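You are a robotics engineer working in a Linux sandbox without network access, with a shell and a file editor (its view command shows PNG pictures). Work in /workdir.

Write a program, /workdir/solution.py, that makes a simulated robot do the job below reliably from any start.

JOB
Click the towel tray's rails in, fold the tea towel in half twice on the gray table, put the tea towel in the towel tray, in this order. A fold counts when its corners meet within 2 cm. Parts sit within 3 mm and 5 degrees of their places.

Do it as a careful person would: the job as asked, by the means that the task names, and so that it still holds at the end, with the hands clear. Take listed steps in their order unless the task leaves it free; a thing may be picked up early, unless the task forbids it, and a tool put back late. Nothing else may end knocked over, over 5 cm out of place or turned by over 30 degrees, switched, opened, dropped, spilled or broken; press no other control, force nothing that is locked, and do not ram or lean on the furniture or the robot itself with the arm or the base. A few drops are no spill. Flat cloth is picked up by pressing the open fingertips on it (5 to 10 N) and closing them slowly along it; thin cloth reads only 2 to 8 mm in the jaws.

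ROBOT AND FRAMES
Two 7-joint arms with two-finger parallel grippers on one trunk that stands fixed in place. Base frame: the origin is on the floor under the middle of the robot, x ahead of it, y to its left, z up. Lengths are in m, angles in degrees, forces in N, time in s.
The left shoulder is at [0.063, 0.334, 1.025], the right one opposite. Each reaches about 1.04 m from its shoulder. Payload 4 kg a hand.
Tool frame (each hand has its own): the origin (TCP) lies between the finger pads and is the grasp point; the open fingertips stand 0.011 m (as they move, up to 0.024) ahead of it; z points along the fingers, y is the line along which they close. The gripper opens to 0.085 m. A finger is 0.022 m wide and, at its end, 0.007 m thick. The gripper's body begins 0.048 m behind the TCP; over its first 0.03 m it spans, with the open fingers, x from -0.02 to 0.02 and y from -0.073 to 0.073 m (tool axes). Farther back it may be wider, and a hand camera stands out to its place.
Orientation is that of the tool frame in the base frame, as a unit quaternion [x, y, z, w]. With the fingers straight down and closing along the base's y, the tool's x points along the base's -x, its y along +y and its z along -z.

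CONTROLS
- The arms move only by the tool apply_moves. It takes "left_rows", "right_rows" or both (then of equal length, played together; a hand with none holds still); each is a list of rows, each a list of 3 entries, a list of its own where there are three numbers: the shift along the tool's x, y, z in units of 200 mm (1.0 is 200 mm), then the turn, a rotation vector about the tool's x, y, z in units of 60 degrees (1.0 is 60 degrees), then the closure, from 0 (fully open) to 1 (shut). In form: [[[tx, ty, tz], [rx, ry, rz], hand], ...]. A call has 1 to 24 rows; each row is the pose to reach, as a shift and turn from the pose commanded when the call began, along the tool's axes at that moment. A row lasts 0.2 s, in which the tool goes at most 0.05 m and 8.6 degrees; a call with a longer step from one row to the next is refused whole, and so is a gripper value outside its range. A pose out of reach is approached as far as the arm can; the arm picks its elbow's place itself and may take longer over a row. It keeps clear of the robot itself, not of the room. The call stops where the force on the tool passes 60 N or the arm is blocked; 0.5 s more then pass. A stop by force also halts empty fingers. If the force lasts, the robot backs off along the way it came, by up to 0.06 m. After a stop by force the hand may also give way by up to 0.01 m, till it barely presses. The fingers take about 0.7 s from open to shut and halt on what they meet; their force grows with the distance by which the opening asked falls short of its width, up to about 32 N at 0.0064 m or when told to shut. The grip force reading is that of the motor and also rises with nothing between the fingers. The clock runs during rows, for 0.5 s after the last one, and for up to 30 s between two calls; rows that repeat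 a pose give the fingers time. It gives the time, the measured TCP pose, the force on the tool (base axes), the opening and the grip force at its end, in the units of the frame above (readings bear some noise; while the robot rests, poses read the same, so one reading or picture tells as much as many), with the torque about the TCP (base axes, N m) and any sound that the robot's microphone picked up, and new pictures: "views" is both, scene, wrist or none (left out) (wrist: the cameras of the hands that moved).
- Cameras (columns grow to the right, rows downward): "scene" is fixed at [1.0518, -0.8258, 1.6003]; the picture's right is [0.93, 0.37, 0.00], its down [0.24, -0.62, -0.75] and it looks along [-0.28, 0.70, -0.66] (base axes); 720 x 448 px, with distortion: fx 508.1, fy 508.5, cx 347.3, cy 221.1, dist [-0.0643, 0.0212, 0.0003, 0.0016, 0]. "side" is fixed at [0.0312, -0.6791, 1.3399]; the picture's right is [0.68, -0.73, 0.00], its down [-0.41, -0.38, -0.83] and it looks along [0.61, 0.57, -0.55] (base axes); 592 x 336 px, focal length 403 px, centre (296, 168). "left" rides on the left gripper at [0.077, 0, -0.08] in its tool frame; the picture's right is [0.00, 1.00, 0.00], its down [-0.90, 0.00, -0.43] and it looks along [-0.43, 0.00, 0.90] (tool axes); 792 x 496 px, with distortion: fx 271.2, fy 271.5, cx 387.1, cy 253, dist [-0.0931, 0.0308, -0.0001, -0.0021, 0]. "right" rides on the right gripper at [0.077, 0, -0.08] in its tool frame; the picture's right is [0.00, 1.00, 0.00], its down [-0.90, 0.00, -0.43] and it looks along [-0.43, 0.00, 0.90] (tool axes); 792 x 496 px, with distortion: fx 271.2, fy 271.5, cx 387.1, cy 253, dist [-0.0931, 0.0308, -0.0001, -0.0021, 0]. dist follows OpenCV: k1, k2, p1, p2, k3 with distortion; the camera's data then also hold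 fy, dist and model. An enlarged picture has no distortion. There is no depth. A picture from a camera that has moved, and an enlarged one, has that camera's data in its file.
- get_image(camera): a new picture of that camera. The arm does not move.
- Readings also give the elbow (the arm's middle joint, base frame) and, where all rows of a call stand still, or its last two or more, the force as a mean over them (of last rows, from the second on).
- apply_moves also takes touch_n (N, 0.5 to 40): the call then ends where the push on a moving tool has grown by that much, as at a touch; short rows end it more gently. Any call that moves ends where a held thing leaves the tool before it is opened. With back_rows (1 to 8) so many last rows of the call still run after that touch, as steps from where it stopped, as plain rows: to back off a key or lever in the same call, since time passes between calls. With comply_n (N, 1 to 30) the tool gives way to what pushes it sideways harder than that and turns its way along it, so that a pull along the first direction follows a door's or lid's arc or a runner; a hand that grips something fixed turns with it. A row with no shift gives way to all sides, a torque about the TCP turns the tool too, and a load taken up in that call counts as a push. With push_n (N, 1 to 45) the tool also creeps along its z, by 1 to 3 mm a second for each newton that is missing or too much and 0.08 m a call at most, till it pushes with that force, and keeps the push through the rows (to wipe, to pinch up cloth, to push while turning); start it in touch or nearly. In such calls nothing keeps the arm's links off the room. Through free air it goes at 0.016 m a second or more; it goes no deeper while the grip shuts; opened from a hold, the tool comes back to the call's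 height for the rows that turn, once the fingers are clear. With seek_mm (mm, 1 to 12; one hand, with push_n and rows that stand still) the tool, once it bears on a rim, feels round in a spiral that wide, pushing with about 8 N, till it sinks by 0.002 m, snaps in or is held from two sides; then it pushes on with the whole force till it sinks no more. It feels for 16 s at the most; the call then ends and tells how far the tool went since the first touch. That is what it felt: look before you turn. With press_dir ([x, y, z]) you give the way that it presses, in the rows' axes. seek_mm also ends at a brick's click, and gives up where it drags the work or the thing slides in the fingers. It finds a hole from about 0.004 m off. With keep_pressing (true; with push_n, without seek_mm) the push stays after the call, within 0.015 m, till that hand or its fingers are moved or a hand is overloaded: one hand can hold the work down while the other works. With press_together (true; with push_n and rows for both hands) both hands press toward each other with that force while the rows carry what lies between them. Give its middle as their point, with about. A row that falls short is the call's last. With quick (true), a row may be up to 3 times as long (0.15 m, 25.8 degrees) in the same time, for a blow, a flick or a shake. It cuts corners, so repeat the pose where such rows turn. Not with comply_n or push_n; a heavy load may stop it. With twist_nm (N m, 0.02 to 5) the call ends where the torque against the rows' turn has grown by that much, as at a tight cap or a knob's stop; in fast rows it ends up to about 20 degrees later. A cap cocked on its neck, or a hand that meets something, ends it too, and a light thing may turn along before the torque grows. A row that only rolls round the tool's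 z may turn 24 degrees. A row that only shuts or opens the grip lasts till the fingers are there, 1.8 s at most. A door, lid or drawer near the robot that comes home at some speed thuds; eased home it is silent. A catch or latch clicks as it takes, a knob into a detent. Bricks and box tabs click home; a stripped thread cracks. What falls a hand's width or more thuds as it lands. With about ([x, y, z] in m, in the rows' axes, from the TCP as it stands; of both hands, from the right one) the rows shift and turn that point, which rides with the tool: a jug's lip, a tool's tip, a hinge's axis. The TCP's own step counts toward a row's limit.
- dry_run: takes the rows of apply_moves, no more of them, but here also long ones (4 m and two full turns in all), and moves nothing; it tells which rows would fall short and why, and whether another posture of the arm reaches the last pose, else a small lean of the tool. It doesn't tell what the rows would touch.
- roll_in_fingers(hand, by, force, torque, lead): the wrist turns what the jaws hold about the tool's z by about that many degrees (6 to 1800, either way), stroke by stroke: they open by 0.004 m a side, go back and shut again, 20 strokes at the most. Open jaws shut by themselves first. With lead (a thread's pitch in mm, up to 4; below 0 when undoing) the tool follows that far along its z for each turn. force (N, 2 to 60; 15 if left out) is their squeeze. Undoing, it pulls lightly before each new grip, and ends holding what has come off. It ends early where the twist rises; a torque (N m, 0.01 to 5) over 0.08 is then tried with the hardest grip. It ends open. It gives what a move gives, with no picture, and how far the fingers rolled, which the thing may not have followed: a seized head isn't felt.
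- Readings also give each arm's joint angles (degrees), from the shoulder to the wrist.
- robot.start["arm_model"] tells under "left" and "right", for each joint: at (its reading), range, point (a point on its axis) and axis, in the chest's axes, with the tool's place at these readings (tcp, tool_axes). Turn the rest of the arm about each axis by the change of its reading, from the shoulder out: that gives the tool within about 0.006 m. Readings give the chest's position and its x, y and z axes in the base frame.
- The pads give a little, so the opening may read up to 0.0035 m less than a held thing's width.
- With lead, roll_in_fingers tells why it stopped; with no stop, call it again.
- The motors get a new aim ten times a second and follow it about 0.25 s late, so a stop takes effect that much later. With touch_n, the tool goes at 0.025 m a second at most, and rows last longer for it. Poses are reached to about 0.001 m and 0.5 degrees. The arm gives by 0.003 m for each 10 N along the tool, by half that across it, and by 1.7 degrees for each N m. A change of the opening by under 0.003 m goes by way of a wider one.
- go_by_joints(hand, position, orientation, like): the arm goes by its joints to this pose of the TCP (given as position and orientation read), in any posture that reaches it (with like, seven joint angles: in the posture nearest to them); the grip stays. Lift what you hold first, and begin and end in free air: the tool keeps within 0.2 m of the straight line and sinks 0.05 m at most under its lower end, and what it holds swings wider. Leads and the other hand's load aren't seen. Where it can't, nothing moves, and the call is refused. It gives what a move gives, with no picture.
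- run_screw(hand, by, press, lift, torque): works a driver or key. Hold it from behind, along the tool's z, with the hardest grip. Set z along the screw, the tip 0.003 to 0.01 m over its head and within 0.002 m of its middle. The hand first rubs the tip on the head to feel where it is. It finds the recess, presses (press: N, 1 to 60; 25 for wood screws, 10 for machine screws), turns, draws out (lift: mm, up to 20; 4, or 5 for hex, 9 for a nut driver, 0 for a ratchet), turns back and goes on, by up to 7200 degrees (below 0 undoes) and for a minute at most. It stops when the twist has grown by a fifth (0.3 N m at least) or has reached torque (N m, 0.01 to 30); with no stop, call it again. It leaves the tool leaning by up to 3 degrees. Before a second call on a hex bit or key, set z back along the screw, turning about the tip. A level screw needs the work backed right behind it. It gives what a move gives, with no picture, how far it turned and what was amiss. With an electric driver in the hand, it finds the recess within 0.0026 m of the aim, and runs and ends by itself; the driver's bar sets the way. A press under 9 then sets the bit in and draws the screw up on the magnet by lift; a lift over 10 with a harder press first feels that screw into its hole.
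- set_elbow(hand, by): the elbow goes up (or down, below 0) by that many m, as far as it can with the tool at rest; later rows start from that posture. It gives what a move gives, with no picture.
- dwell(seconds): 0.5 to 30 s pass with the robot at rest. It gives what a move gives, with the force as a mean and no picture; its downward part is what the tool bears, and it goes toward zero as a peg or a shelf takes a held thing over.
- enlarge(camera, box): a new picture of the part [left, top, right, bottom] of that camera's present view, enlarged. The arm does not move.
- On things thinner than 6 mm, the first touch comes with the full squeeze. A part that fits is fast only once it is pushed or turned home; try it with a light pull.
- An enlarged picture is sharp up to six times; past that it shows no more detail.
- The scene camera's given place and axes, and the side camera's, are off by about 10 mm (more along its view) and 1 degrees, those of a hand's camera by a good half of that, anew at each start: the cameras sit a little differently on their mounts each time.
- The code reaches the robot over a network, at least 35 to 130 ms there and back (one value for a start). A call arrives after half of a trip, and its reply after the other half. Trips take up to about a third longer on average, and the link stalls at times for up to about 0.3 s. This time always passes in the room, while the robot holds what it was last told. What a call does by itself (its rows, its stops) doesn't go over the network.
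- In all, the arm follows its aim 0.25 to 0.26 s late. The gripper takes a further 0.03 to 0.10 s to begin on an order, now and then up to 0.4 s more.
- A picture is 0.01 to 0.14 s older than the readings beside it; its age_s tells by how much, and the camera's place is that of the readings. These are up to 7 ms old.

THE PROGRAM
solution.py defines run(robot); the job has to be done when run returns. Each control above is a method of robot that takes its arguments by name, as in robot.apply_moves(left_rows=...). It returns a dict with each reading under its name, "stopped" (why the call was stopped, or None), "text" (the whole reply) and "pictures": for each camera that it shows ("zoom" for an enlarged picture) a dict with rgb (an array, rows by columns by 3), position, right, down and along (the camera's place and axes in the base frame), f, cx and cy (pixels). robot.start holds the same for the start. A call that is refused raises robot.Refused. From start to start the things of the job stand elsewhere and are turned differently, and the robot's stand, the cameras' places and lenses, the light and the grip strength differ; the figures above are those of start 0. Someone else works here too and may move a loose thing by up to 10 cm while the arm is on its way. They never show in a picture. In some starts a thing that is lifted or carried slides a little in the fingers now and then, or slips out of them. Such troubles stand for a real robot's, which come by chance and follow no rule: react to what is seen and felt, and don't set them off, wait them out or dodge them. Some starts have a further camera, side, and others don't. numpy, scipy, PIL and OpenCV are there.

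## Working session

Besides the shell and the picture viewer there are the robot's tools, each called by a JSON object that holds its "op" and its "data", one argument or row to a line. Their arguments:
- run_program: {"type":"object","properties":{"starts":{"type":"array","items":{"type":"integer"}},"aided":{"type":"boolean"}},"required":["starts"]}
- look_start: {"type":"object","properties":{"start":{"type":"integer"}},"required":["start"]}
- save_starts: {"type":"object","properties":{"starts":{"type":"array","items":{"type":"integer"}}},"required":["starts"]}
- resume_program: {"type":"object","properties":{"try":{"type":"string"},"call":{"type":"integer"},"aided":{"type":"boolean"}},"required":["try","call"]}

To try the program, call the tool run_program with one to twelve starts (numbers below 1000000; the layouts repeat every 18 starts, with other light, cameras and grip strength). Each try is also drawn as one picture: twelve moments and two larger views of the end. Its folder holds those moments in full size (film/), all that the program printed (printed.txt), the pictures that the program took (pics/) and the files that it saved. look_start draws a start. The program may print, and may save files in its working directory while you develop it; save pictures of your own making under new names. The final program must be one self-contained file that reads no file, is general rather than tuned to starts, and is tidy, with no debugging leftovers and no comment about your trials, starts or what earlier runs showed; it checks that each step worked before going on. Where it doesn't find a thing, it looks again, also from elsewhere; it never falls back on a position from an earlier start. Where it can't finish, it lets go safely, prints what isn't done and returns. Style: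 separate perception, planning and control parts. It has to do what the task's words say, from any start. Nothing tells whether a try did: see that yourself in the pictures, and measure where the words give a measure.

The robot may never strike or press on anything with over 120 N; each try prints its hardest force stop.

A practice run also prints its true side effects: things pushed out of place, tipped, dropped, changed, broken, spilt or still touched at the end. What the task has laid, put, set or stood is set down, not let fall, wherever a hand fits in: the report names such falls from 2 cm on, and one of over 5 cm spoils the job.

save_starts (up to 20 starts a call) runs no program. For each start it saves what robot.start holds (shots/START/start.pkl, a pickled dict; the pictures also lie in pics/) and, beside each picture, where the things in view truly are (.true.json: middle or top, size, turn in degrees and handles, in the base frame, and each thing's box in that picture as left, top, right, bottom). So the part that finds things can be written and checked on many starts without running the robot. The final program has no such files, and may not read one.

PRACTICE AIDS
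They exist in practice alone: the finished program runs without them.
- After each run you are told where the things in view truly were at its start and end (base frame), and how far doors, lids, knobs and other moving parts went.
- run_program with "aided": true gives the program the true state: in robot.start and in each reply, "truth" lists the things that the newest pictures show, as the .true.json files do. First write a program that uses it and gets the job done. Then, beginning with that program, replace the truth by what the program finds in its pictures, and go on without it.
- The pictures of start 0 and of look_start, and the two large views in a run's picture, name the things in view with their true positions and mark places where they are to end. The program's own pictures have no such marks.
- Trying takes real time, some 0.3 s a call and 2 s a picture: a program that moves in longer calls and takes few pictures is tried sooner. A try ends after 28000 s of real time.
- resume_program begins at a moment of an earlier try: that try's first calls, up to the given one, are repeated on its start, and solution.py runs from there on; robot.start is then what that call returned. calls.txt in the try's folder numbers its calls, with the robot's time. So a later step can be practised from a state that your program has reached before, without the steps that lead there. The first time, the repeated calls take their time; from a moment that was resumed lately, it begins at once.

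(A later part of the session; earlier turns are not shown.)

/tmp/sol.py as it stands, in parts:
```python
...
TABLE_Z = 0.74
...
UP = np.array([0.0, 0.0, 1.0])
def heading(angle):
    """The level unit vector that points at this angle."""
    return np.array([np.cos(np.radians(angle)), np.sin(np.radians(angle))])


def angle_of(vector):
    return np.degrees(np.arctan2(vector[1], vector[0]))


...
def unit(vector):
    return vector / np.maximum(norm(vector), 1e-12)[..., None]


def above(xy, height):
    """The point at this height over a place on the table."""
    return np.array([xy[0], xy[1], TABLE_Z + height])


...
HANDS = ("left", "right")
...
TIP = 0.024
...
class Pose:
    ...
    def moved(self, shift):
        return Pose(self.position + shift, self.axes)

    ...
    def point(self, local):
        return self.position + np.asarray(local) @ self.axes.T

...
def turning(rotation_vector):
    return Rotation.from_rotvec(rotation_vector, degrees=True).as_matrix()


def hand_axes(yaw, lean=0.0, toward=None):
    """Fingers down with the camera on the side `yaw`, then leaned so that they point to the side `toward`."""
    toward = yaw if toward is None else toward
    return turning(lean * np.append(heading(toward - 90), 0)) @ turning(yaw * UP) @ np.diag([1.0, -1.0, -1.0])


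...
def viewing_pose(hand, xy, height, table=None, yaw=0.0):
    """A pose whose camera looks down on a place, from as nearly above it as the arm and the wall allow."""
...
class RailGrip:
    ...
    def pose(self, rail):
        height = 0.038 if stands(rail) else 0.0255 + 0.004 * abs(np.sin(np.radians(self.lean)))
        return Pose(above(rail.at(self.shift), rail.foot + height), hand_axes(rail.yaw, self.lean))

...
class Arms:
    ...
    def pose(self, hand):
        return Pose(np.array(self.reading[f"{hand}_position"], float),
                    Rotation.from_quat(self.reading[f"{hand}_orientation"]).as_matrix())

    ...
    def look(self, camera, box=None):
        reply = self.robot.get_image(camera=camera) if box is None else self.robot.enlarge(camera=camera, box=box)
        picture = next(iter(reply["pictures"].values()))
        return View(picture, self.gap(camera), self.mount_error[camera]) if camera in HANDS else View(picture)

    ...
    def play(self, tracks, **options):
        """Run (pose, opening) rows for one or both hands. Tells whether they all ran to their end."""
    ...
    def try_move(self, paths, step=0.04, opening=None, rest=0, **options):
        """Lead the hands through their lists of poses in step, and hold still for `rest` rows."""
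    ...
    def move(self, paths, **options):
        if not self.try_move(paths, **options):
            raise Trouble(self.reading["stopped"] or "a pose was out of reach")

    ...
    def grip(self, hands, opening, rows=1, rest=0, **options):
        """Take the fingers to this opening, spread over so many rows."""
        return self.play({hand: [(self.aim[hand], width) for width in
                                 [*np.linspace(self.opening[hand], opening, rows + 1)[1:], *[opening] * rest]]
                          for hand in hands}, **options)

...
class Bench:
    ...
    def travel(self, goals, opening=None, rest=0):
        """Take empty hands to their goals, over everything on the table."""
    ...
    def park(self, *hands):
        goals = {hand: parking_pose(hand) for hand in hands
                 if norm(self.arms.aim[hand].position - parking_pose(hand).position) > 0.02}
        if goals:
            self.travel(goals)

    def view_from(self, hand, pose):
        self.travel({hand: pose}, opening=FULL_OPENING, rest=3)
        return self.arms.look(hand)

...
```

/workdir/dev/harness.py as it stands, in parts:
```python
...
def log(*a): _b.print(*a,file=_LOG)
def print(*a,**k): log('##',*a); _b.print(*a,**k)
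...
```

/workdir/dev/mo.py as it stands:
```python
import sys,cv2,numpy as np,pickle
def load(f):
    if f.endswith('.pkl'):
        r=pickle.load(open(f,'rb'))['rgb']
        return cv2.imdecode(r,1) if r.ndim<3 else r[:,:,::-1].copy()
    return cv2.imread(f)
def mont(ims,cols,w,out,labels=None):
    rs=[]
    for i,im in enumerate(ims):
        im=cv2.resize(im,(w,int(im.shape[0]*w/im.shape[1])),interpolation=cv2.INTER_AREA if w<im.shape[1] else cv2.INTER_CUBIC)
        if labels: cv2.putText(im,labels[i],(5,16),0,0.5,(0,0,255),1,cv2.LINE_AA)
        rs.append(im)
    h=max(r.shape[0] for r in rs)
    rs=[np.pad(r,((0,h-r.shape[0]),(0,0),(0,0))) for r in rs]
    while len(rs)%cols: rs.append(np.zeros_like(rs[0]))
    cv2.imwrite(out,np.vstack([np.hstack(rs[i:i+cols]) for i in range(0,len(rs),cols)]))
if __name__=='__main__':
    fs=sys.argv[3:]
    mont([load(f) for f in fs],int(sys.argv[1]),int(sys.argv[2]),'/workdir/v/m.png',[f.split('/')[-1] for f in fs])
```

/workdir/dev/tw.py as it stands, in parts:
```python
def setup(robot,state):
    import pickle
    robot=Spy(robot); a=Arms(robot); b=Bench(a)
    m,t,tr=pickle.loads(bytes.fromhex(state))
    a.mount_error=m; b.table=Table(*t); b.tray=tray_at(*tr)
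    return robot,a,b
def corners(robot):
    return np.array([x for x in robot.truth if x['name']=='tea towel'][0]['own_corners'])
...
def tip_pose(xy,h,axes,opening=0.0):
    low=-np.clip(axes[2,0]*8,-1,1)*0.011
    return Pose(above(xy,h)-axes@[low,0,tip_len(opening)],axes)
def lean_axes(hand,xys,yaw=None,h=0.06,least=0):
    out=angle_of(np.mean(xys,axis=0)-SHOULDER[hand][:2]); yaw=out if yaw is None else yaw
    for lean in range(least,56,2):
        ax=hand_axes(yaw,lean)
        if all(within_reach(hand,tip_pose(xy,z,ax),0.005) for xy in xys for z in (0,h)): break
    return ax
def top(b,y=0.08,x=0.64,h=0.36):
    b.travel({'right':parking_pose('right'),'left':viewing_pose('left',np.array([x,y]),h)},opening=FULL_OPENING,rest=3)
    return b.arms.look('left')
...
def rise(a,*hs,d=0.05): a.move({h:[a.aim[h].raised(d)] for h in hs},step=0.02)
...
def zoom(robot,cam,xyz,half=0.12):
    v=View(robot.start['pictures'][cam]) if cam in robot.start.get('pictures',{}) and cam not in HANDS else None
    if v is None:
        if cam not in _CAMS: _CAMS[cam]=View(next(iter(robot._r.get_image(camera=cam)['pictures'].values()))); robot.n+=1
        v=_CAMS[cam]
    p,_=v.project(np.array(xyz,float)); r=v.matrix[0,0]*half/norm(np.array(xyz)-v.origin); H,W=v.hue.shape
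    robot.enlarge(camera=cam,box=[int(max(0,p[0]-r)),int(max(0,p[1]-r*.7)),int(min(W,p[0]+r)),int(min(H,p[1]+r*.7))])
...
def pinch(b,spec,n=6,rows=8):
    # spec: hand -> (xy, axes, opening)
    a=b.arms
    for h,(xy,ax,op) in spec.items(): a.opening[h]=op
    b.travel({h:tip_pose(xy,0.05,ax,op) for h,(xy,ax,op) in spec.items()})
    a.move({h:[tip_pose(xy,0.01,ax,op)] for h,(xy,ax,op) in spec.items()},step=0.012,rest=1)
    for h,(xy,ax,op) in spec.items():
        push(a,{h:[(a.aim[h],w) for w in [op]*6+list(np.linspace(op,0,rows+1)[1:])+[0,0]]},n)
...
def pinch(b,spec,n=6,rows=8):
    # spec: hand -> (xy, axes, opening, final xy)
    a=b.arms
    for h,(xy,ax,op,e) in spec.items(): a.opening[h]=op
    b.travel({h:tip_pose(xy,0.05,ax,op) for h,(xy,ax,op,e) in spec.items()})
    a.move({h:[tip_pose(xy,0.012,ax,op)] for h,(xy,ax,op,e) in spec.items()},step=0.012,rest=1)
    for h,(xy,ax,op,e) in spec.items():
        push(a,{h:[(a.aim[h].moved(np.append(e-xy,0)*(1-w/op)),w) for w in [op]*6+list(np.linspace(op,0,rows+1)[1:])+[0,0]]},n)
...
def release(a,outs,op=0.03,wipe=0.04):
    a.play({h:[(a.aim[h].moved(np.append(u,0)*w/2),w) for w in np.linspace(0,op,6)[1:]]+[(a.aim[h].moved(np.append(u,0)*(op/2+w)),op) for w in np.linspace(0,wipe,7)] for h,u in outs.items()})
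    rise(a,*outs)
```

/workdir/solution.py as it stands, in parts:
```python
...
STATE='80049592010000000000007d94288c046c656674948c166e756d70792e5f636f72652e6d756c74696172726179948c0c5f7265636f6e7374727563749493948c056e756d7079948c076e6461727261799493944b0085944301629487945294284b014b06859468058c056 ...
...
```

```bash
cd /workdir && rm v/m.png; ./show 015_start0 4 380; ./lg 015_start0 "push\|towel\|lean\|stop"
```

```text
3 t=562/18 {'push_n': 6} L [0.8516,0.3049,0.7668] F[1.0,1.0,6.5] g0.0023 
4 t=566/33 {'push_n': 6} R [0.8534,-0.1207,0.7675] F[1.0,-0.3,6.2] g0.0014 
7 enlarge side towel [[0.529,0.324,0.741],[0.554,-0.148,0.741],[0.712,-0.106,0.879],[0.702,0.304,0.887]] open 0.51 top 0.904 
10 enlarge side towel [[0.524,0.318,0.741],[0.548,-0.146,0.741],[0.571,-0.119,0.744],[0.564,0.306,0.749]] open 0.47 top 0.766 
14 enlarge side towel [[0.534,0.293,0.741],[0.517,-0.174,0.741],[0.523,-0.151,0.743],[0.545,0.277,0.754]] open 0.48 top 0.76 
```

View /workdir/v/m.png

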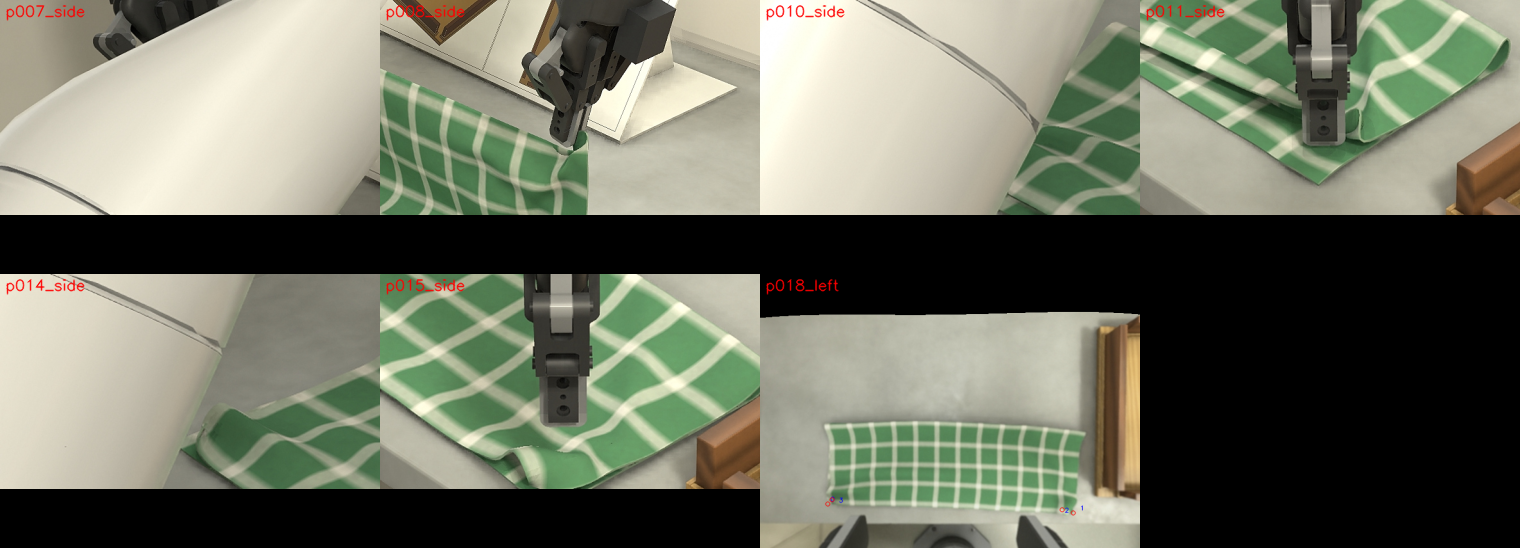

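```bash
cd /workdir && ./show 015_start0 2 560 8 11 14 15
```

```text
(no output)
```

View /workdir/v/m.png

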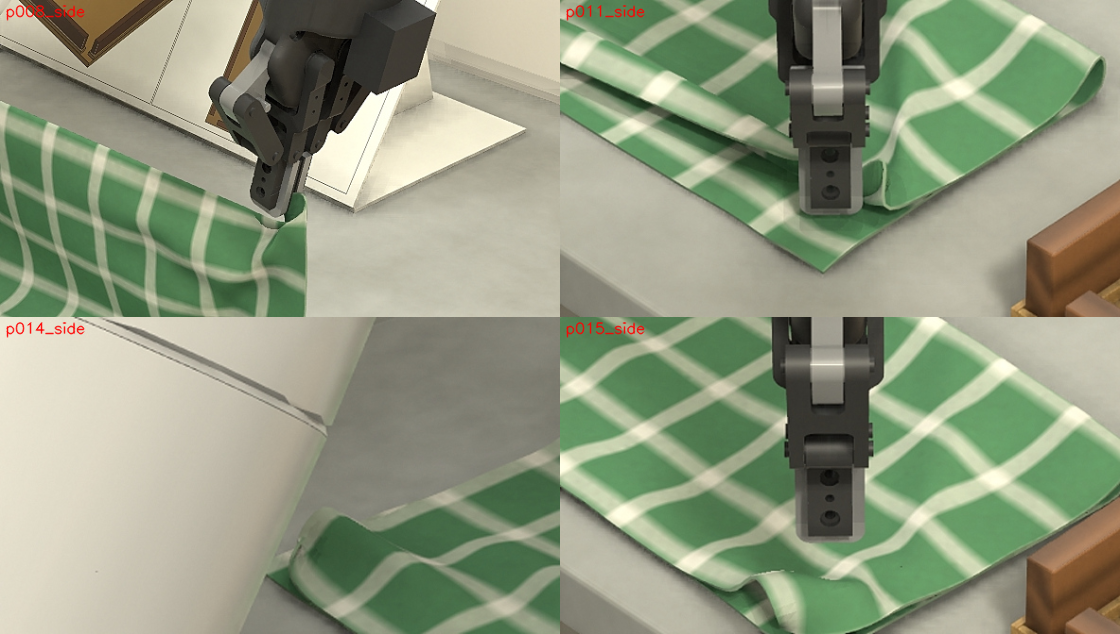

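```bash
cd /workdir && ./mkt 010_start0 <<'E'
def run(robot):
    robot,a,b=setup(robot,STATE)
    b.park('left'); a.look('side'); h='right'
    for k,(s,d,gapout) in enumerate([(0.97,0.010,.004),(0.75,0.014,.004),(0.55,0.018,.004),(0.35,0.024,.004),(0.15,0.02,-.006),(0.03,0.014,.004)]):
        c=corners(robot)[:,:2]; e=c[1]+(c[2]-c[1])*s; yaw=angle_of(c[2]-c[1]); u=heading(yaw+90)
        G=e+d*u; op=d+gapout; ax=lean_axes(h,[G],yaw=yaw)
        pinch(b,{h:(G-u*op/2,ax,op,G)},rows=6)
        a.try_move({h:[a.aim[h].moved(np.append(u*0.02,0.04))]},step=0.01)
        zoom(robot,'side',a.pose(h).point([0,0,.03]),0.06)
        a.try_move({h:[tip_pose(G,0.006,ax)]},step=0.01)
        release(a,{h:-u},op=0.02,wipe=0.0)
        zoom(robot,'side',above(G,0),0.06)
    top(b)
E
```

```text
(no output)
```

{"op": "resume_program", "data": {
  "try": "012_start0",
  "call": 279,
  "aided": true
}}

```text
start 0: the program ran to its end; ended at 650 s after 59 calls; force stops 0; side effects: none; picture: runs/016_start0/film.png
truly, at the start (base frame, m): long rail middle [0.654, 0.44, 0.757], turned 83.0 degrees; long rail middle [0.771, 0.302, 0.757], turned -82.0 degrees; short rail middle [0.769, 0.366, 0.757], turned 4.0 degrees; short rail middle [0.687, -0.14, 0.757], turned 24.0 degrees; tea towel middle [0.777, 0.104, 0.758], its own corners [[0.686, 0.204, 0.741], [0.706, 0.049, 0.741], [0.901, 0.025, 0.742], [0.873, 0.233, 0.742]], 23% lying open; gray table top [0.845, 0.025, 0.74], turned -90.0 degrees; towel tray top [0.71, -0.35, 0.749], turned -90.0 degrees; door lever middle [0.339, 0.622, 1.021], turned to -0.0 degrees (shut 0.0, open 40.0)
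truly, at the end (base frame, m): long rail middle [0.709, -0.227, 0.766], turned -91.0 degrees; long rail middle [0.706, -0.477, 0.766], turned -91.0 degrees; short rail middle [0.857, -0.354, 0.766], turned 89.0 degrees; short rail middle [0.557, -0.35, 0.766], turned 89.0 degrees; tea towel middle [0.709, 0.087, 0.741], its own corners [[0.536, 0.322, 0.741], [0.553, -0.146, 0.741], [0.874, -0.15, 0.744], [0.87, 0.325, 0.741]], 98% lying open; gray table top [0.845, 0.025, 0.74], turned -90.0 degrees; towel tray top [0.707, -0.352, 0.749], turned -91.0 degrees; towel tray middle [0.707, -0.352, 0.747], turned -91.0 degrees
truly, parts that move: door lever turns from 0 (shut) to 40 (open) degrees: -0 at the start, -0 to -0 on the way, -0 at the end
```

```bash
cd /workdir && rm v/m.png runs/016_start0/p002*; ./show 016_start0 4 380; ./lg 016_start0 "push\|towel\|lean\|stop" 170
```

```text
2 get_image side towel [[0.536,0.322,0.741],[0.55,-0.152,0.741],[0.877,-0.148,0.744],[0.87,0.326,0.741]] open 0.99 top 0.746 
5 t=564/16 {'push_n': 6} R [0.8707,-0.1371,0.7676] F[0.0,-1.6,6.7] g0.0018 
8 enlarge side towel [[0.536,0.322,0.741],[0.55,-0.152,0.741],[0.879,-0.146,0.745],[0.87,0.326,0.741]] open 0.99 top 0.746 
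12 enlarge side towel [[0.536,0.322,0.741],[0.55,-0.152,0.741],[0.879,-0.146,0.744],[0.87,0.326,0.741]] open 0.99 top 0.746 
15 t=579/45 {'push_n': 6} R [0.8006,-0.134,0.767] F[-0.6,-0.8,7.2] g0.0002 
17 enlarge side towel [[0.536,0.322,0.741],[0.551,-0.152,0.741],[0.878,-0.147,0.743],[0.87,0.326,0.741]] open 0.99 top 0.746 
21 enlarge side towel [[0.536,0.322,0.741],[0.551,-0.152,0.741],[0.878,-0.149,0.744],[0.87,0.326,0.741]] open 0.99 top 0.746 
24 t=594/73 {'push_n': 6} R [0.7297,-0.1332,0.767] F[-0.7,-2.0,6.7] g0.0067 
26 enlarge side towel [[0.536,0.322,0.741],[0.563,-0.151,0.741],[0.867,-0.148,0.759],[0.871,0.325,0.741]] open 0.95 top 0.785 
30 enlarge side towel [[0.536,0.322,0.741],[0.553,-0.151,0.741],[0.874,-0.15,0.744],[0.87,0.325,0.741]] open 0.98 top 0.751 
33 t=609/107 {'push_n': 6} R [0.6661,-0.1263,0.7655] F[-0.2,-2.2,6.7] g0.0007 
35 enlarge side towel [[0.536,0.322,0.741],[0.553,-0.15,0.741],[0.874,-0.15,0.744],[0.87,0.325,0.741]] open 0.98 top 0.75 
42 t=624/134 {'push_n': 6} R [0.6007,-0.13,0.7653] F[0.5,-1.4,5.7] g0.0 
44 enlarge side towel [[0.536,0.322,0.741],[0.553,-0.148,0.741],[0.874,-0.15,0.744],[0.87,0.325,0.741]] open 0.98 top 0.748 
51 t=639/162 {'push_n': 6} R [0.5635,-0.1336,0.7655] F[0.0,-1.4,4.8] g0.0013 
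52 t=640/165  R [0.5612,-0.1276,0.7735] F[-1.7,0.8,1.1] g0.0001 ['stopped in row 3 (right hand): the held thing left the tool; the commanded pose is now the measured one'
53 enlarge side towel [[0.536,0.322,0.741],[0.553,-0.146,0.741],[0.874,-0.15,0.744],[0.87,0.325,0.741]] open 0.98 top 0.748 
```

View /workdir/v/m.png

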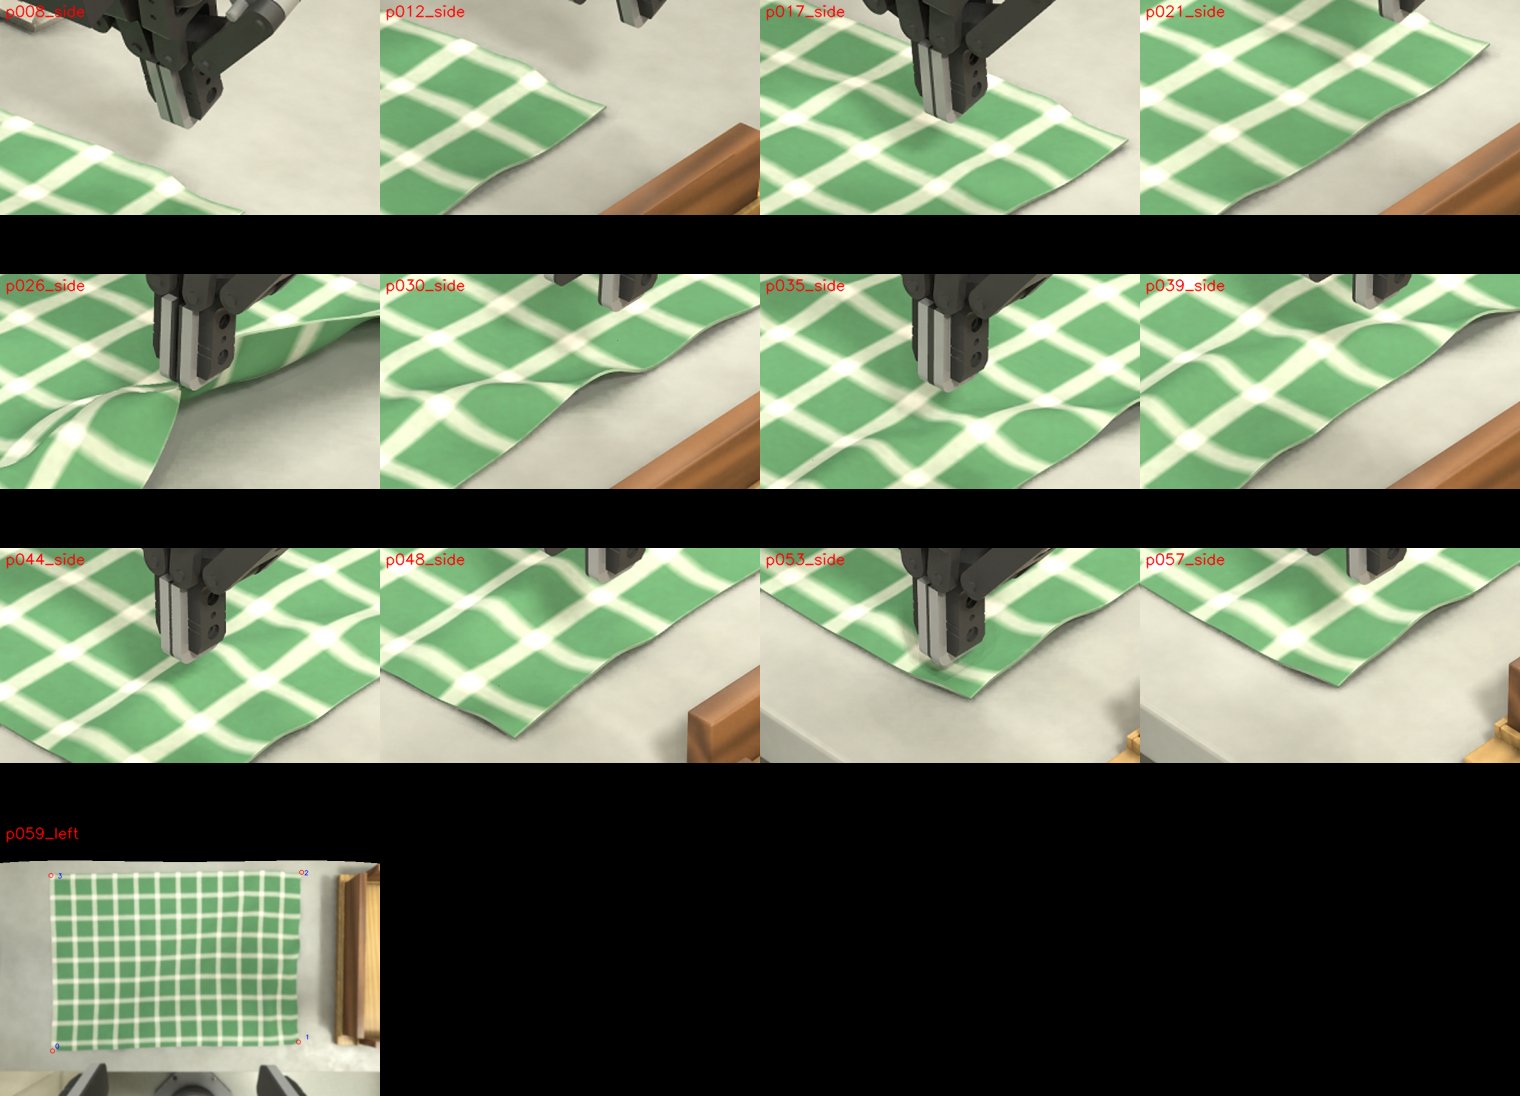

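```bash
cd /workdir && python - <<'E'
import pickle
s=pickle.load(open('shots/0/start.pkl','rb')); print(s['arm_model']['left'])
E
cat >> dev/tw.py <<'E'
def lay(P,axs,L,u,run=0.05,end=0.006,n=10):
    # P: hand->xy of the hang point; bottom edge touches, then hands go along u
    out={}
    for h in P:
        pts=[(0,L+0.012),(run*0.5,L-0.008),(run,L-0.025)]+[(run+(L-0.025-end)*s,(L-0.025)*(1-s)+end*s) for s in np.linspace(0,1,n+1)[1:]]
        out[h]=[tip_pose(P[h]+u*d,z,axs[h]) for d,z in pts]
    return out
E
./mkt 010_start0 <<'E'
def run(robot):
    robot,a,b=setup(robot,STATE)
    c=np.array([[0.536,0.322],[0.55,-0.152],[0.877,-0.148],[0.87,0.326]])
    l,r=(c[0]+c[3])/2,(c[1]+c[2])/2; e=unit(l-r); P={'left':l-0.014*e,'right':r+0.014*e}
    ax={'left':hand_axes(angle_of(-e)),'right':hand_axes(angle_of(e))}
    pinch(b,{h:(P[h],ax[h],0.045,P[h]) for h in HANDS})
    a.look('side')
    u=heading(angle_of(e)-90)
    paths=lay({h:P[h]-0.19*u for h in HANDS},ax,0.155,u)
    a.move({h:[tip_pose(P[h],0.18,ax[h]),paths[h][0]] for h in HANDS},step=0.02,rest=2)
    zoom(robot,'side',[0.52,0.05,0.82],0.3); zoom(robot,'scene',[0.52,0.05,0.82],0.3)
    a.move({h:paths[h][1:] for h in HANDS},step=0.015)
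    zoom(robot,'side',above(P['right'],0.02),0.15)
    a.grip(HANDS,0.03,rows=4); rise(a,*HANDS)
    zoom(robot,'side',above(P['right'],0.02),0.15)
    top(b)
E
```

```text
{'at': [37.75, 35.74, 61.19, 82.47, -31.32, 79.99, -155.82], 'range': [[-175.0, 175.0], [-126.0, 126.0], [-175.0, 175.0], [2.0, 145.0], [-175.0, 175.0], [-117.0, 117.0], [-175.0, 175.0]], 'point': [[0.06, 0.33, -0.1284], [0.0633, 0.3342, 0.0], [0.1644, 0.2641, 0.1708], [0.2632, 0.1836, 0.3383], [0.4523, 0.2623, 0.299], [0.5476, 0.3048, 0.2807], [0.5479, 0.3047, 0.1133]], 'axis': [[0.0, 0.0, -1.0], [0.6122, 0.7907, 0.0], [0.4618, -0.3576, 0.8117], [-0.2673, 0.8165, 0.5117], [0.899, 0.4025, -0.1726], [-0.4087, 0.9127, -0.0002], [0.0012, 0.0003, -1.0]], 'slides': [False, False, False, False, False, False, False], 'tcp': [0.548, 0.3047, -0.0288], 'tool_axes': [[-1.0, 0.0011, -0.0012], [0.0011, 1.0, 0.0003], [0.0012, 0.0003, -1.0]]}
```

{"op": "resume_program", "data": {
  "try": "012_start0",
  "call": 279,
  "aided": true
}}

```text
start 0: the program ran to its end; ended at 594 s after 18 calls; force stops 0; side effects: none; picture: runs/017_start0/film.png
truly, at the start (base frame, m): long rail middle [0.654, 0.44, 0.757], turned 83.0 degrees; long rail middle [0.771, 0.302, 0.757], turned -82.0 degrees; short rail middle [0.769, 0.366, 0.757], turned 4.0 degrees; short rail middle [0.687, -0.14, 0.757], turned 24.0 degrees; tea towel middle [0.777, 0.104, 0.758], its own corners [[0.686, 0.204, 0.741], [0.706, 0.049, 0.741], [0.901, 0.025, 0.742], [0.873, 0.233, 0.742]], 23% lying open; gray table top [0.845, 0.025, 0.74], turned -90.0 degrees; towel tray top [0.71, -0.35, 0.749], turned -90.0 degrees; door lever middle [0.339, 0.622, 1.021], turned to -0.0 degrees (shut 0.0, open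 40.0)
truly, at the end (base frame, m): long rail middle [0.709, -0.227, 0.766], turned -91.0 degrees; long rail middle [0.706, -0.477, 0.766], turned -91.0 degrees; short rail middle [0.857, -0.354, 0.766], turned 89.0 degrees; short rail middle [0.557, -0.35, 0.766], turned 89.0 degrees; tea towel middle [0.614, 0.087, 0.742], its own corners [[0.527, 0.322, 0.743], [0.542, -0.149, 0.741], [0.546, -0.151, 0.741], [0.533, 0.319, 0.741]], 51% lying open; gray table top [0.845, 0.025, 0.74], turned -90.0 degrees; towel tray top [0.707, -0.352, 0.749], turned -91.0 degrees; towel tray middle [0.707, -0.352, 0.747], turned -91.0 degrees
truly, parts that move: door lever turns from 0 (shut) to 40 (open) degrees: -0 at the start, -0 to -0 on the way, -0 at the end
```

```bash
cd /workdir && rm v/m.png; ./show 017_start0 3 480; ./lg 017_start0 "push\|towel\|lean\|stop" 170
```

```text
3 t=563/17 {'push_n': 6} L [0.7046,0.309,0.7656] F[0.1,-0.3,6.9] g0.0022 
4 t=569/34 {'push_n': 6} R [0.7148,-0.1338,0.7657] F[-0.8,0.5,4.3] g0.0027 
5 get_image side towel [[0.556,0.328,0.741],[0.568,-0.149,0.741],[0.863,-0.146,0.744],[0.852,0.329,0.741]] open 0.91 top 0.763 
8 enlarge side towel [[0.507,0.323,0.753],[0.515,-0.151,0.756],[0.529,-0.151,0.753],[0.519,0.32,0.753]] open 0.12 top 0.92 
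10 enlarge scene towel [[0.517,0.323,0.753],[0.524,-0.151,0.755],[0.538,-0.151,0.754],[0.528,0.32,0.753]] open 0.11 top 0.92 
13 enlarge side towel [[0.535,0.326,0.743],[0.547,-0.152,0.741],[0.551,-0.153,0.741],[0.54,0.322,0.741]] open 0.49 top 0.759 
16 enlarge side towel [[0.527,0.322,0.743],[0.542,-0.149,0.741],[0.546,-0.151,0.741],[0.533,0.319,0.741]] open 0.51 top 0.753 
```

View /workdir/v/m.png

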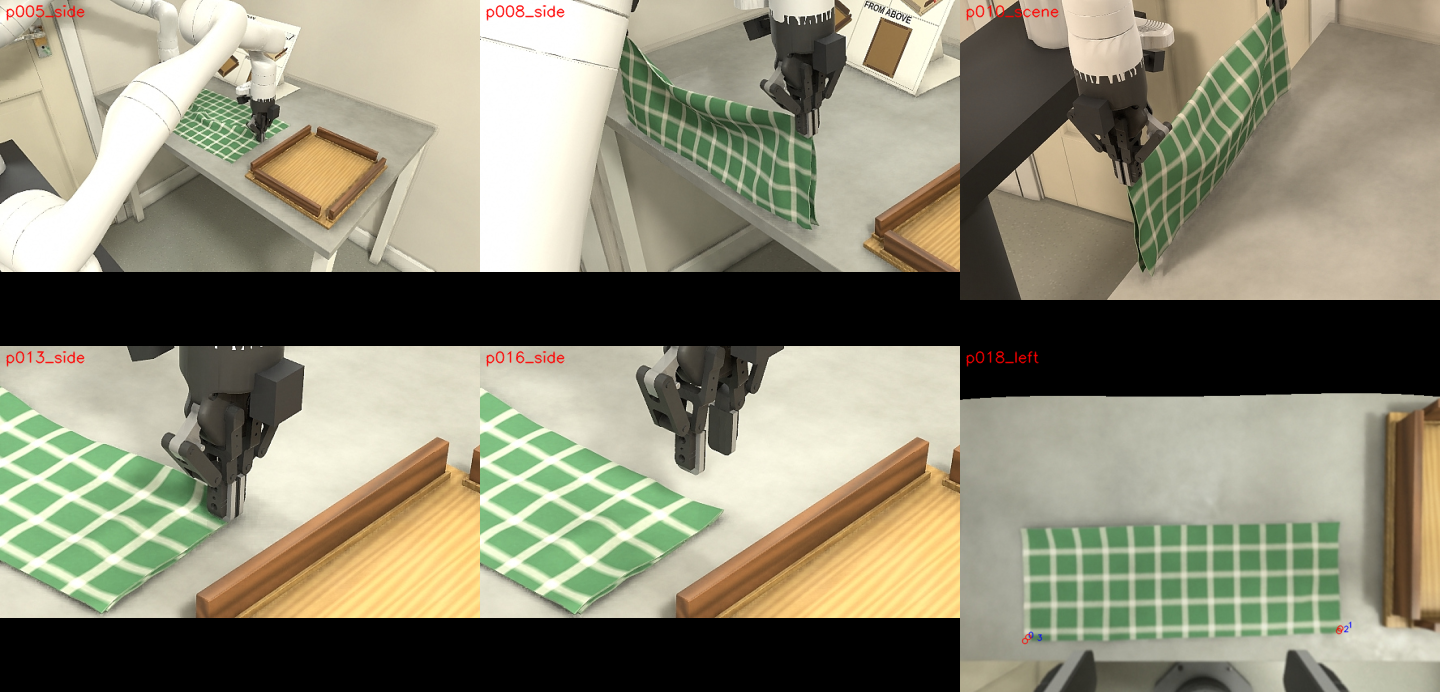

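```bash
cd /workdir && cat >> dev/tw.py <<'E'
def push(a,tracks,n):
    return a.play(tracks,push_n=n,press_dir=unit(sum(-UP@a.aim[h].axes for h in tracks)).tolist())
def pinch2(b,P,ax,op,n=6,rows=8):
    a=b.arms
    b.travel({h:tip_pose(P[h],0.05,ax[h],op) for h in P},opening=op)
    a.move({h:[tip_pose(P[h],0.01,ax[h],op)] for h in P},step=0.012,rest=1)
    push(a,{h:[(a.aim[h],w) for w in [op]*6+list(np.linspace(op,0,rows+1)[1:])+[0,0]] for h in P},n)
E
./mkt 010_start0 <<'E'
def run(robot):
    robot,a,b=setup(robot,STATE)
    c=np.array([[0.530,0.321],[0.544,-0.15]]); m=c.mean(0); e=unit(c[0]-c[1]); yaw=angle_of(e)-90; u=heading(yaw)
    P={'left':m+0.153*u,'right':m+0.008*u}
    ax={'left':hand_axes(yaw),'right':hand_axes(yaw,36)}
    pinch2(b,P,ax,0.06)
    zoom(robot,'side',above(m,0.02),0.15)
    paths=lay({h:P[h]+0.27*e for h in HANDS},ax,0.222,-e)
    a.move({h:[tip_pose(P[h],0.25,ax[h]),paths[h][0]] for h in HANDS},step=0.02,rest=2)
    zoom(robot,'side',[0.6,0.35,0.86],0.25); zoom(robot,'scene',[0.6,0.35,0.9],0.35)
    a.move({h:paths[h][1:] for h in HANDS},step=0.015)
    zoom(robot,'side',above(P['right'],0.02),0.2)
    a.grip(HANDS,0.03,rows=4); rise(a,*HANDS)
    zoom(robot,'side',above(P['right'],0.02),0.2)
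    b.park('right')
    top(b)
E
```

```text
(no output)
```

{"op": "resume_program", "data": {
  "try": "017_start0",
  "call": 297,
  "aided": true
}}

```text
start 0: the program crashed; ended at 613 s after 7 calls; force stops 0; side effects: tea towel is still touched; picture: runs/018_start0/film.png
truly, at the start (base frame, m): long rail middle [0.654, 0.44, 0.757], turned 83.0 degrees; long rail middle [0.771, 0.302, 0.757], turned -82.0 degrees; short rail middle [0.769, 0.366, 0.757], turned 4.0 degrees; short rail middle [0.687, -0.14, 0.757], turned 24.0 degrees; tea towel middle [0.777, 0.104, 0.758], its own corners [[0.686, 0.204, 0.741], [0.706, 0.049, 0.741], [0.901, 0.025, 0.742], [0.873, 0.233, 0.742]], 23% lying open; gray table top [0.845, 0.025, 0.74], turned -90.0 degrees; towel tray top [0.71, -0.35, 0.749], turned -90.0 degrees; door lever middle [0.339, 0.622, 1.021], turned to -0.0 degrees (shut 0.0, open 40.0)
truly, at the end (base frame, m): long rail middle [0.709, -0.227, 0.766], turned -91.0 degrees; long rail middle [0.706, -0.477, 0.766], turned -91.0 degrees; short rail middle [0.857, -0.354, 0.766], turned 89.0 degrees; short rail middle [0.557, -0.35, 0.766], turned 89.0 degrees; tea towel middle [0.604, 0.313, 0.881], its own corners [[0.524, 0.316, 0.766], [0.527, 0.283, 0.773], [0.527, 0.308, 0.766], [0.531, 0.311, 0.766]], 5% lying open; gray table top [0.845, 0.025, 0.74], turned -90.0 degrees; towel tray top [0.707, -0.352, 0.749], turned -91.0 degrees; door lever middle [0.339, 0.622, 1.021], turned to -0.0 degrees (shut 0.0, open 40.0); towel tray leaflet middle [1.05, 0.214, 0.873], turned -93.0 degrees
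truly, parts that move: door lever turns from 0 (shut) to 40 (open) degrees: -0 at the start, -0 to -0 on the way, -0 at the end
Traceback (most recent call last):
  File "solution.py", line 1145, in run
    a.move({h:[tip_pose(P[h],0.25,ax[h]),paths[h][0]] for h in HANDS},step=0.02,rest=2)
    ~~~~~~^^^^^^^^^^^^^^^^^^^^^^^^^^^^^^^^^^^^^^^^^^^^^^^^^^^^^^^^^^^^^^^^^^^^^^^^^^^^^
  File "solution.py", line 681, in move
    raise Trouble(self.reading["stopped"] or "a pose was out of reach")
<run_path>.Trouble: a pose was out of reach
```

```bash
cd /workdir && rm v/m.png; ./show 018_start0 3 480; ./lg 018_start0 "push\|towel\|lean\|stop" 170
```

```text
3 t=606/157 {'push_n': 6} L [0.6901,0.0903,0.766] F[-1.6,0.2,6.3] g0.0034 | R [0.5496,0.0855,0.7674] F[-0.1,-1.3,7.4] g0.0044 
5 enlarge side towel [[0.53,0.295,0.743],[0.541,-0.12,0.741],[0.545,-0.122,0.741],[0.535,0.292,0.741]] open 0.45 top 0.77 
```

View /workdir/v/m.png

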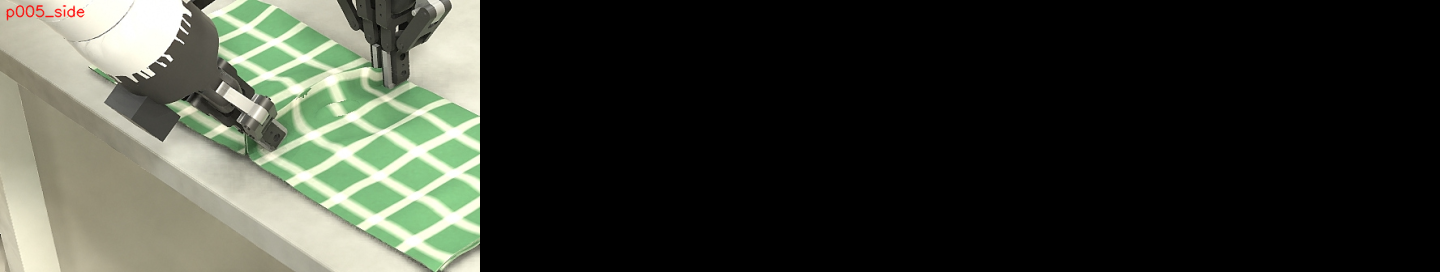

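```bash
cd /workdir && tail -2 runs/018_start0/log.txt | cut -c1-500; ls runs/018_start0/film; python dev/mo.py 2 600 $(ls runs/018_start0/film/* | tail -2)
```

```text
6 t=612/197  L [0.6811,0.3017,0.9995] F[-4.7,-0.5,-0.4] g0.0034 J[-8,50,-33,41,25,92,-15] | R [0.5357,0.2959,0.9999] F[4.2,0.5,-0.1] g0.0044 J[67,63,20,20,12,79,-60] 
7 t=613/202  L [0.6807,0.3207,0.9989] F[-6.2,-0.3,-0.2] g0.0034 J[-10,51,-35,42,27,92,-14] | R [0.535,0.31,0.9999] F[6.1,-0.1,-1.2] g0.0044 J[65,70,21,2,10,89,-58] ['right hand out of reach, approached as far as the arm can: row 1 (row 1: joint 4 at its end (1 is at the shoulder); short by 0.006 m and 0.0 degrees)']
00_552s.png
01_552s.png
02_581s.png
03_581s.png
04_581s.png
05_581s.png
06_612s.png
07_612s.png
08_612s.png
09_612s.png
10_613s.png
11_613s.png
```

View /workdir/v/m.png

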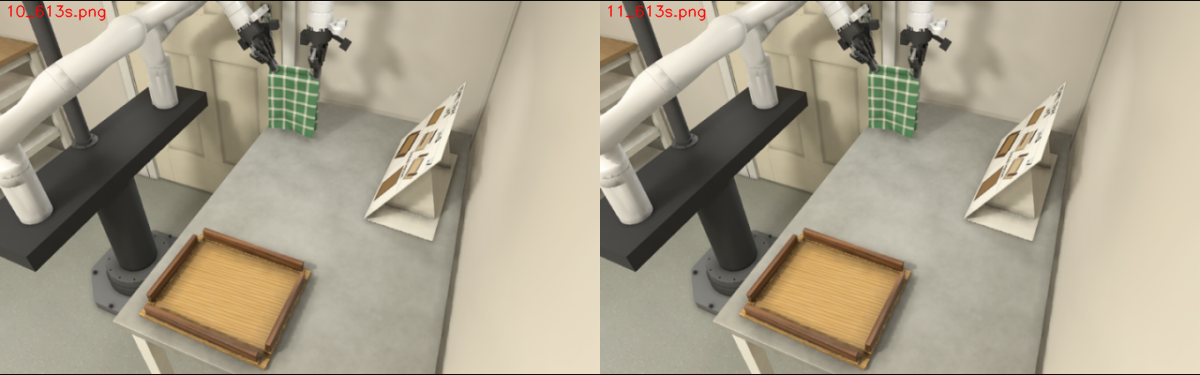

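```bash
cd /workdir && cat >> dev/tw.py <<'E'
class Bar:
    """two hands as one rigid thing: frame at mid tips, yaw = direction from right to left hand"""
    def __init__(s,a,hands=HANDS,yaw=None):
        tips={h:a.aim[h].point([0,0,TIP]) for h in hands}; s.mid=np.mean(list(tips.values()),axis=0); s.mid[2]=TABLE_Z+0.003
        s.yaw=angle_of(tips['left']-tips['right']) if yaw is None else yaw; s.p=dict((h,a.aim[h]) for h in hands)
    def at(s,xy,z,yaw,roll=0):
        R=turning(roll*np.append(heading(yaw),0))@turning((yaw-s.yaw)*UP)
        return {h:Pose(above(xy,z)+R@(p.position-s.mid),R@p.axes) for h,p in s.p.items()}
    def path(s,keys):
        ps=[s.at(k[:2],*k[2:]) for k in keys]
        return {h:[p[h] for p in ps] for h in s.p}
def dense(keys,n=4):
    keys=np.array(keys,float); return [a+(b-a)*s for a,b in zip(keys,keys[1:]) for s in np.linspace(0,1,n+1)[1:]]
E
./mkt 010_start0 <<'E'
def run(robot):
    robot,a,b=setup(robot,STATE)
    c=np.array([[0.530,0.321],[0.544,-0.15]]); m=c.mean(0); e=unit(c[0]-c[1]); yaw=angle_of(e)-90; u=heading(yaw)
    P={'left':m+0.153*u,'right':m+0.004*u}
    ax={'left':hand_axes(yaw),'right':hand_axes(yaw,36)}
    pinch2(b,P,ax,0.06)
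    B=Bar(a)
    a.move(B.path(dense([[*B.mid[:2],0,B.yaw,0],[*B.mid[:2],0.25,B.yaw,0],[0.83,0.15,0.24,90,-35]],6)),step=0.022,rest=2)
    a.move(B.path(dense([[0.83,0.15,0.24,90,-35],[0.78,0.15,0.2,90,-35],[0.57,0.15,0.01,90,-10]],3)),step=0.015)
    a.grip(HANDS,0.025,rows=4); rise(a,*HANDS)
    b.park('right')
    top(b); c=corners(robot)[:,:2]
    zoom(robot,'side',[0.68,0.15,0.74],0.2)
    log('n',robot.n)
    pinch2(b,{'right':np.array([0.595,0.15])},{'right':hand_axes(90,15)},0.07,n=8)
    zoom(robot,'scene',[0.68,0.15,0.74],0.2)
    B=Bar(a,['right'],90); t=b.tray.xy
    a.move(B.path(dense([[*B.mid[:2],0,90,0],[0.75,0.05,0.2,90,-30],[0.8,-0.1,0.28,90,-30],[t[0]+0.16,t[1],0.27,90,-30]],2)),step=0.022,rest=2)
    zoom(robot,'side',[0.85,t[1],0.88],0.25)
    a.move(B.path(dense([[t[0]+0.16,t[1],0.27,90,-30],[t[0]+0.09,t[1],0.2,90,-30],[t[0]-0.1,t[1],0.02,90,0]],3)),step=0.015)
    a.grip(['right'],0.025,rows=4); rise(a,'right')
    b.view_from('right',viewing_pose('right',t,0.27))
    zoom(robot,'scene',[*t,0.74],0.2)
E
```

```text
(no output)
```

{"op": "resume_program", "data": {
  "try": "017_start0",
  "call": 297,
  "aided": true
}}

```text
start 0: the program crashed; ended at 641 s after 15 calls; force stops 0; side effects: none; picture: runs/019_start0/film.png
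truly, at the start (base frame, m): long rail middle [0.654, 0.44, 0.757], turned 83.0 degrees; long rail middle [0.771, 0.302, 0.757], turned -82.0 degrees; short rail middle [0.769, 0.366, 0.757], turned 4.0 degrees; short rail middle [0.687, -0.14, 0.757], turned 24.0 degrees; tea towel middle [0.777, 0.104, 0.758], its own corners [[0.686, 0.204, 0.741], [0.706, 0.049, 0.741], [0.901, 0.025, 0.742], [0.873, 0.233, 0.742]], 23% lying open; gray table top [0.845, 0.025, 0.74], turned -90.0 degrees; towel tray top [0.71, -0.35, 0.749], turned -90.0 degrees; door lever middle [0.339, 0.622, 1.021], turned to -0.0 degrees (shut 0.0, open 40.0)
truly, at the end (base frame, m): long rail middle [0.709, -0.227, 0.766], turned -91.0 degrees; long rail middle [0.706, -0.477, 0.766], turned -91.0 degrees; short rail middle [0.857, -0.354, 0.766], turned 89.0 degrees; short rail middle [0.557, -0.35, 0.766], turned 89.0 degrees; tea towel middle [0.661, 0.14, 0.744], its own corners [[0.767, 0.058, 0.741], [0.773, 0.057, 0.744], [0.775, 0.057, 0.742], [0.774, 0.066, 0.742]], 25% lying open; gray table top [0.845, 0.025, 0.74], turned -90.0 degrees; towel tray top [0.707, -0.352, 0.749], turned -91.0 degrees; towel tray middle [0.707, -0.352, 0.747], turned -91.0 degrees
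truly, parts that move: door lever turns from 0 (shut) to 40 (open) degrees: -0 at the start, -0 to -0 on the way, -0 at the end
Traceback (most recent call last):
  File "solution.py", line 1164, in run
    pinch2(b,{'right':np.array([0.595,0.15])},{'right':hand_axes(90,15)},0.07,n=8)
    ~~~~~~^^^^^^^^^^^^^^^^^^^^^^^^^^^^^^^^^^^^^^^^^^^^^^^^^^^^^^^^^^^^^^^^^^^^^^^^
  File "solution.py", line 1133, in pinch2
    b.travel({h:tip_pose(P[h],0.05,ax[h],op) for h in P},opening=op)
    ~~~~~~~~^^^^^^^^^^^^^^^^^^^^^^^^^^^^^^^^^^^^^^^^^^^^^^^^^^^^^^^^
  File "solution.py", line 728, in travel
    self.arms.move(paths, step=0.045, opening=opening, rest=rest)
    ~~~~~~~~~~~~~~^^^^^^^^^^^^^^^^^^^^^^^^^^^^^^^^^^^^^^^^^^^^^^^
  File "solution.py", line 681, in move
    raise Trouble(self.reading["stopped"] or "a pose was out of reach")
<run_path>.Trouble: a pose was out of reach
```

```bash
cd /workdir && rm v/m.png; sed -i "s/and v.p\['f'\]<400 else/and v.p['f']<400 and v.origin[1]>-0.2 else/" show; ./show 019_start0 3 480; ./lg 019_start0 "push\|towel\|lean\|stop\|^n" 170
```

```text
3 t=610/47 {'push_n': 6} L [0.6904,0.0898,0.7662] F[-0.4,0.3,6.5] g0.0054 | R [0.5449,0.0868,0.768] F[1.2,1.1,7.2] g0.0054 
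12 get_image left towel [[0.767,0.058,0.741],[0.773,0.057,0.744],[0.775,0.057,0.742],[0.774,0.066,0.742]] open 0.25 top 0.759 
n 14
```

View /workdir/v/m.png

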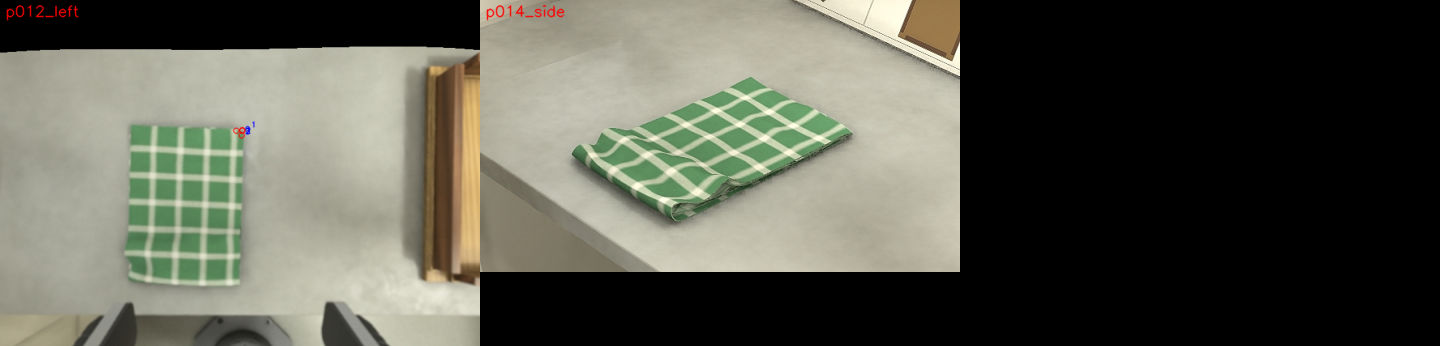

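```bash
cd /workdir && tail -1 runs/019_start0/log.txt | cut -c1-400; ./mkt 010_start0 <<'E'
def run(robot):
    robot,a,b=setup(robot,STATE)
    b.park('left')
    pinch2(b,{'right':np.array([0.565,0.141])},{'right':hand_axes(90,15)},0.06,n=8)
    zoom(robot,'scene',[0.68,0.15,0.74],0.2)
    B=Bar(a,['right'],90); t=b.tray.xy
    a.move(B.path(dense([[*B.mid[:2],0,90,0],[0.72,0.08,0.17,90,-30],[0.8,-0.1,0.28,90,-30],[t[0]+0.16,t[1],0.27,90,-30]],2)),step=0.022,rest=2)
    zoom(robot,'side',[0.85,t[1],0.88],0.25); zoom(robot,'scene',[0.85,t[1],0.88],0.25)
    a.move(B.path(dense([[t[0]+0.16,t[1],0.27,90,-30],[t[0]+0.09,t[1],0.2,90,-30],[t[0]-0.1,t[1],0.02,90,0]],3)),step=0.015)
    a.grip(['right'],0.025,rows=4); rise(a,'right')
    b.view_from('right',viewing_pose('right',t,0.27))
    zoom(robot,'scene',[*t,0.74],0.2)
E
```

```text
15 t=641/145  R [0.5885,-0.0003,0.9022] F[6.0,-28.5,6.0] g0.0702 J[5,46,-37,76,17,49,28] ['right hand out of reach, approached as far as the arm can: row 14 (row 14: the arm would meet the other arm; short by 0.028 m and 4.0 degrees)']
```

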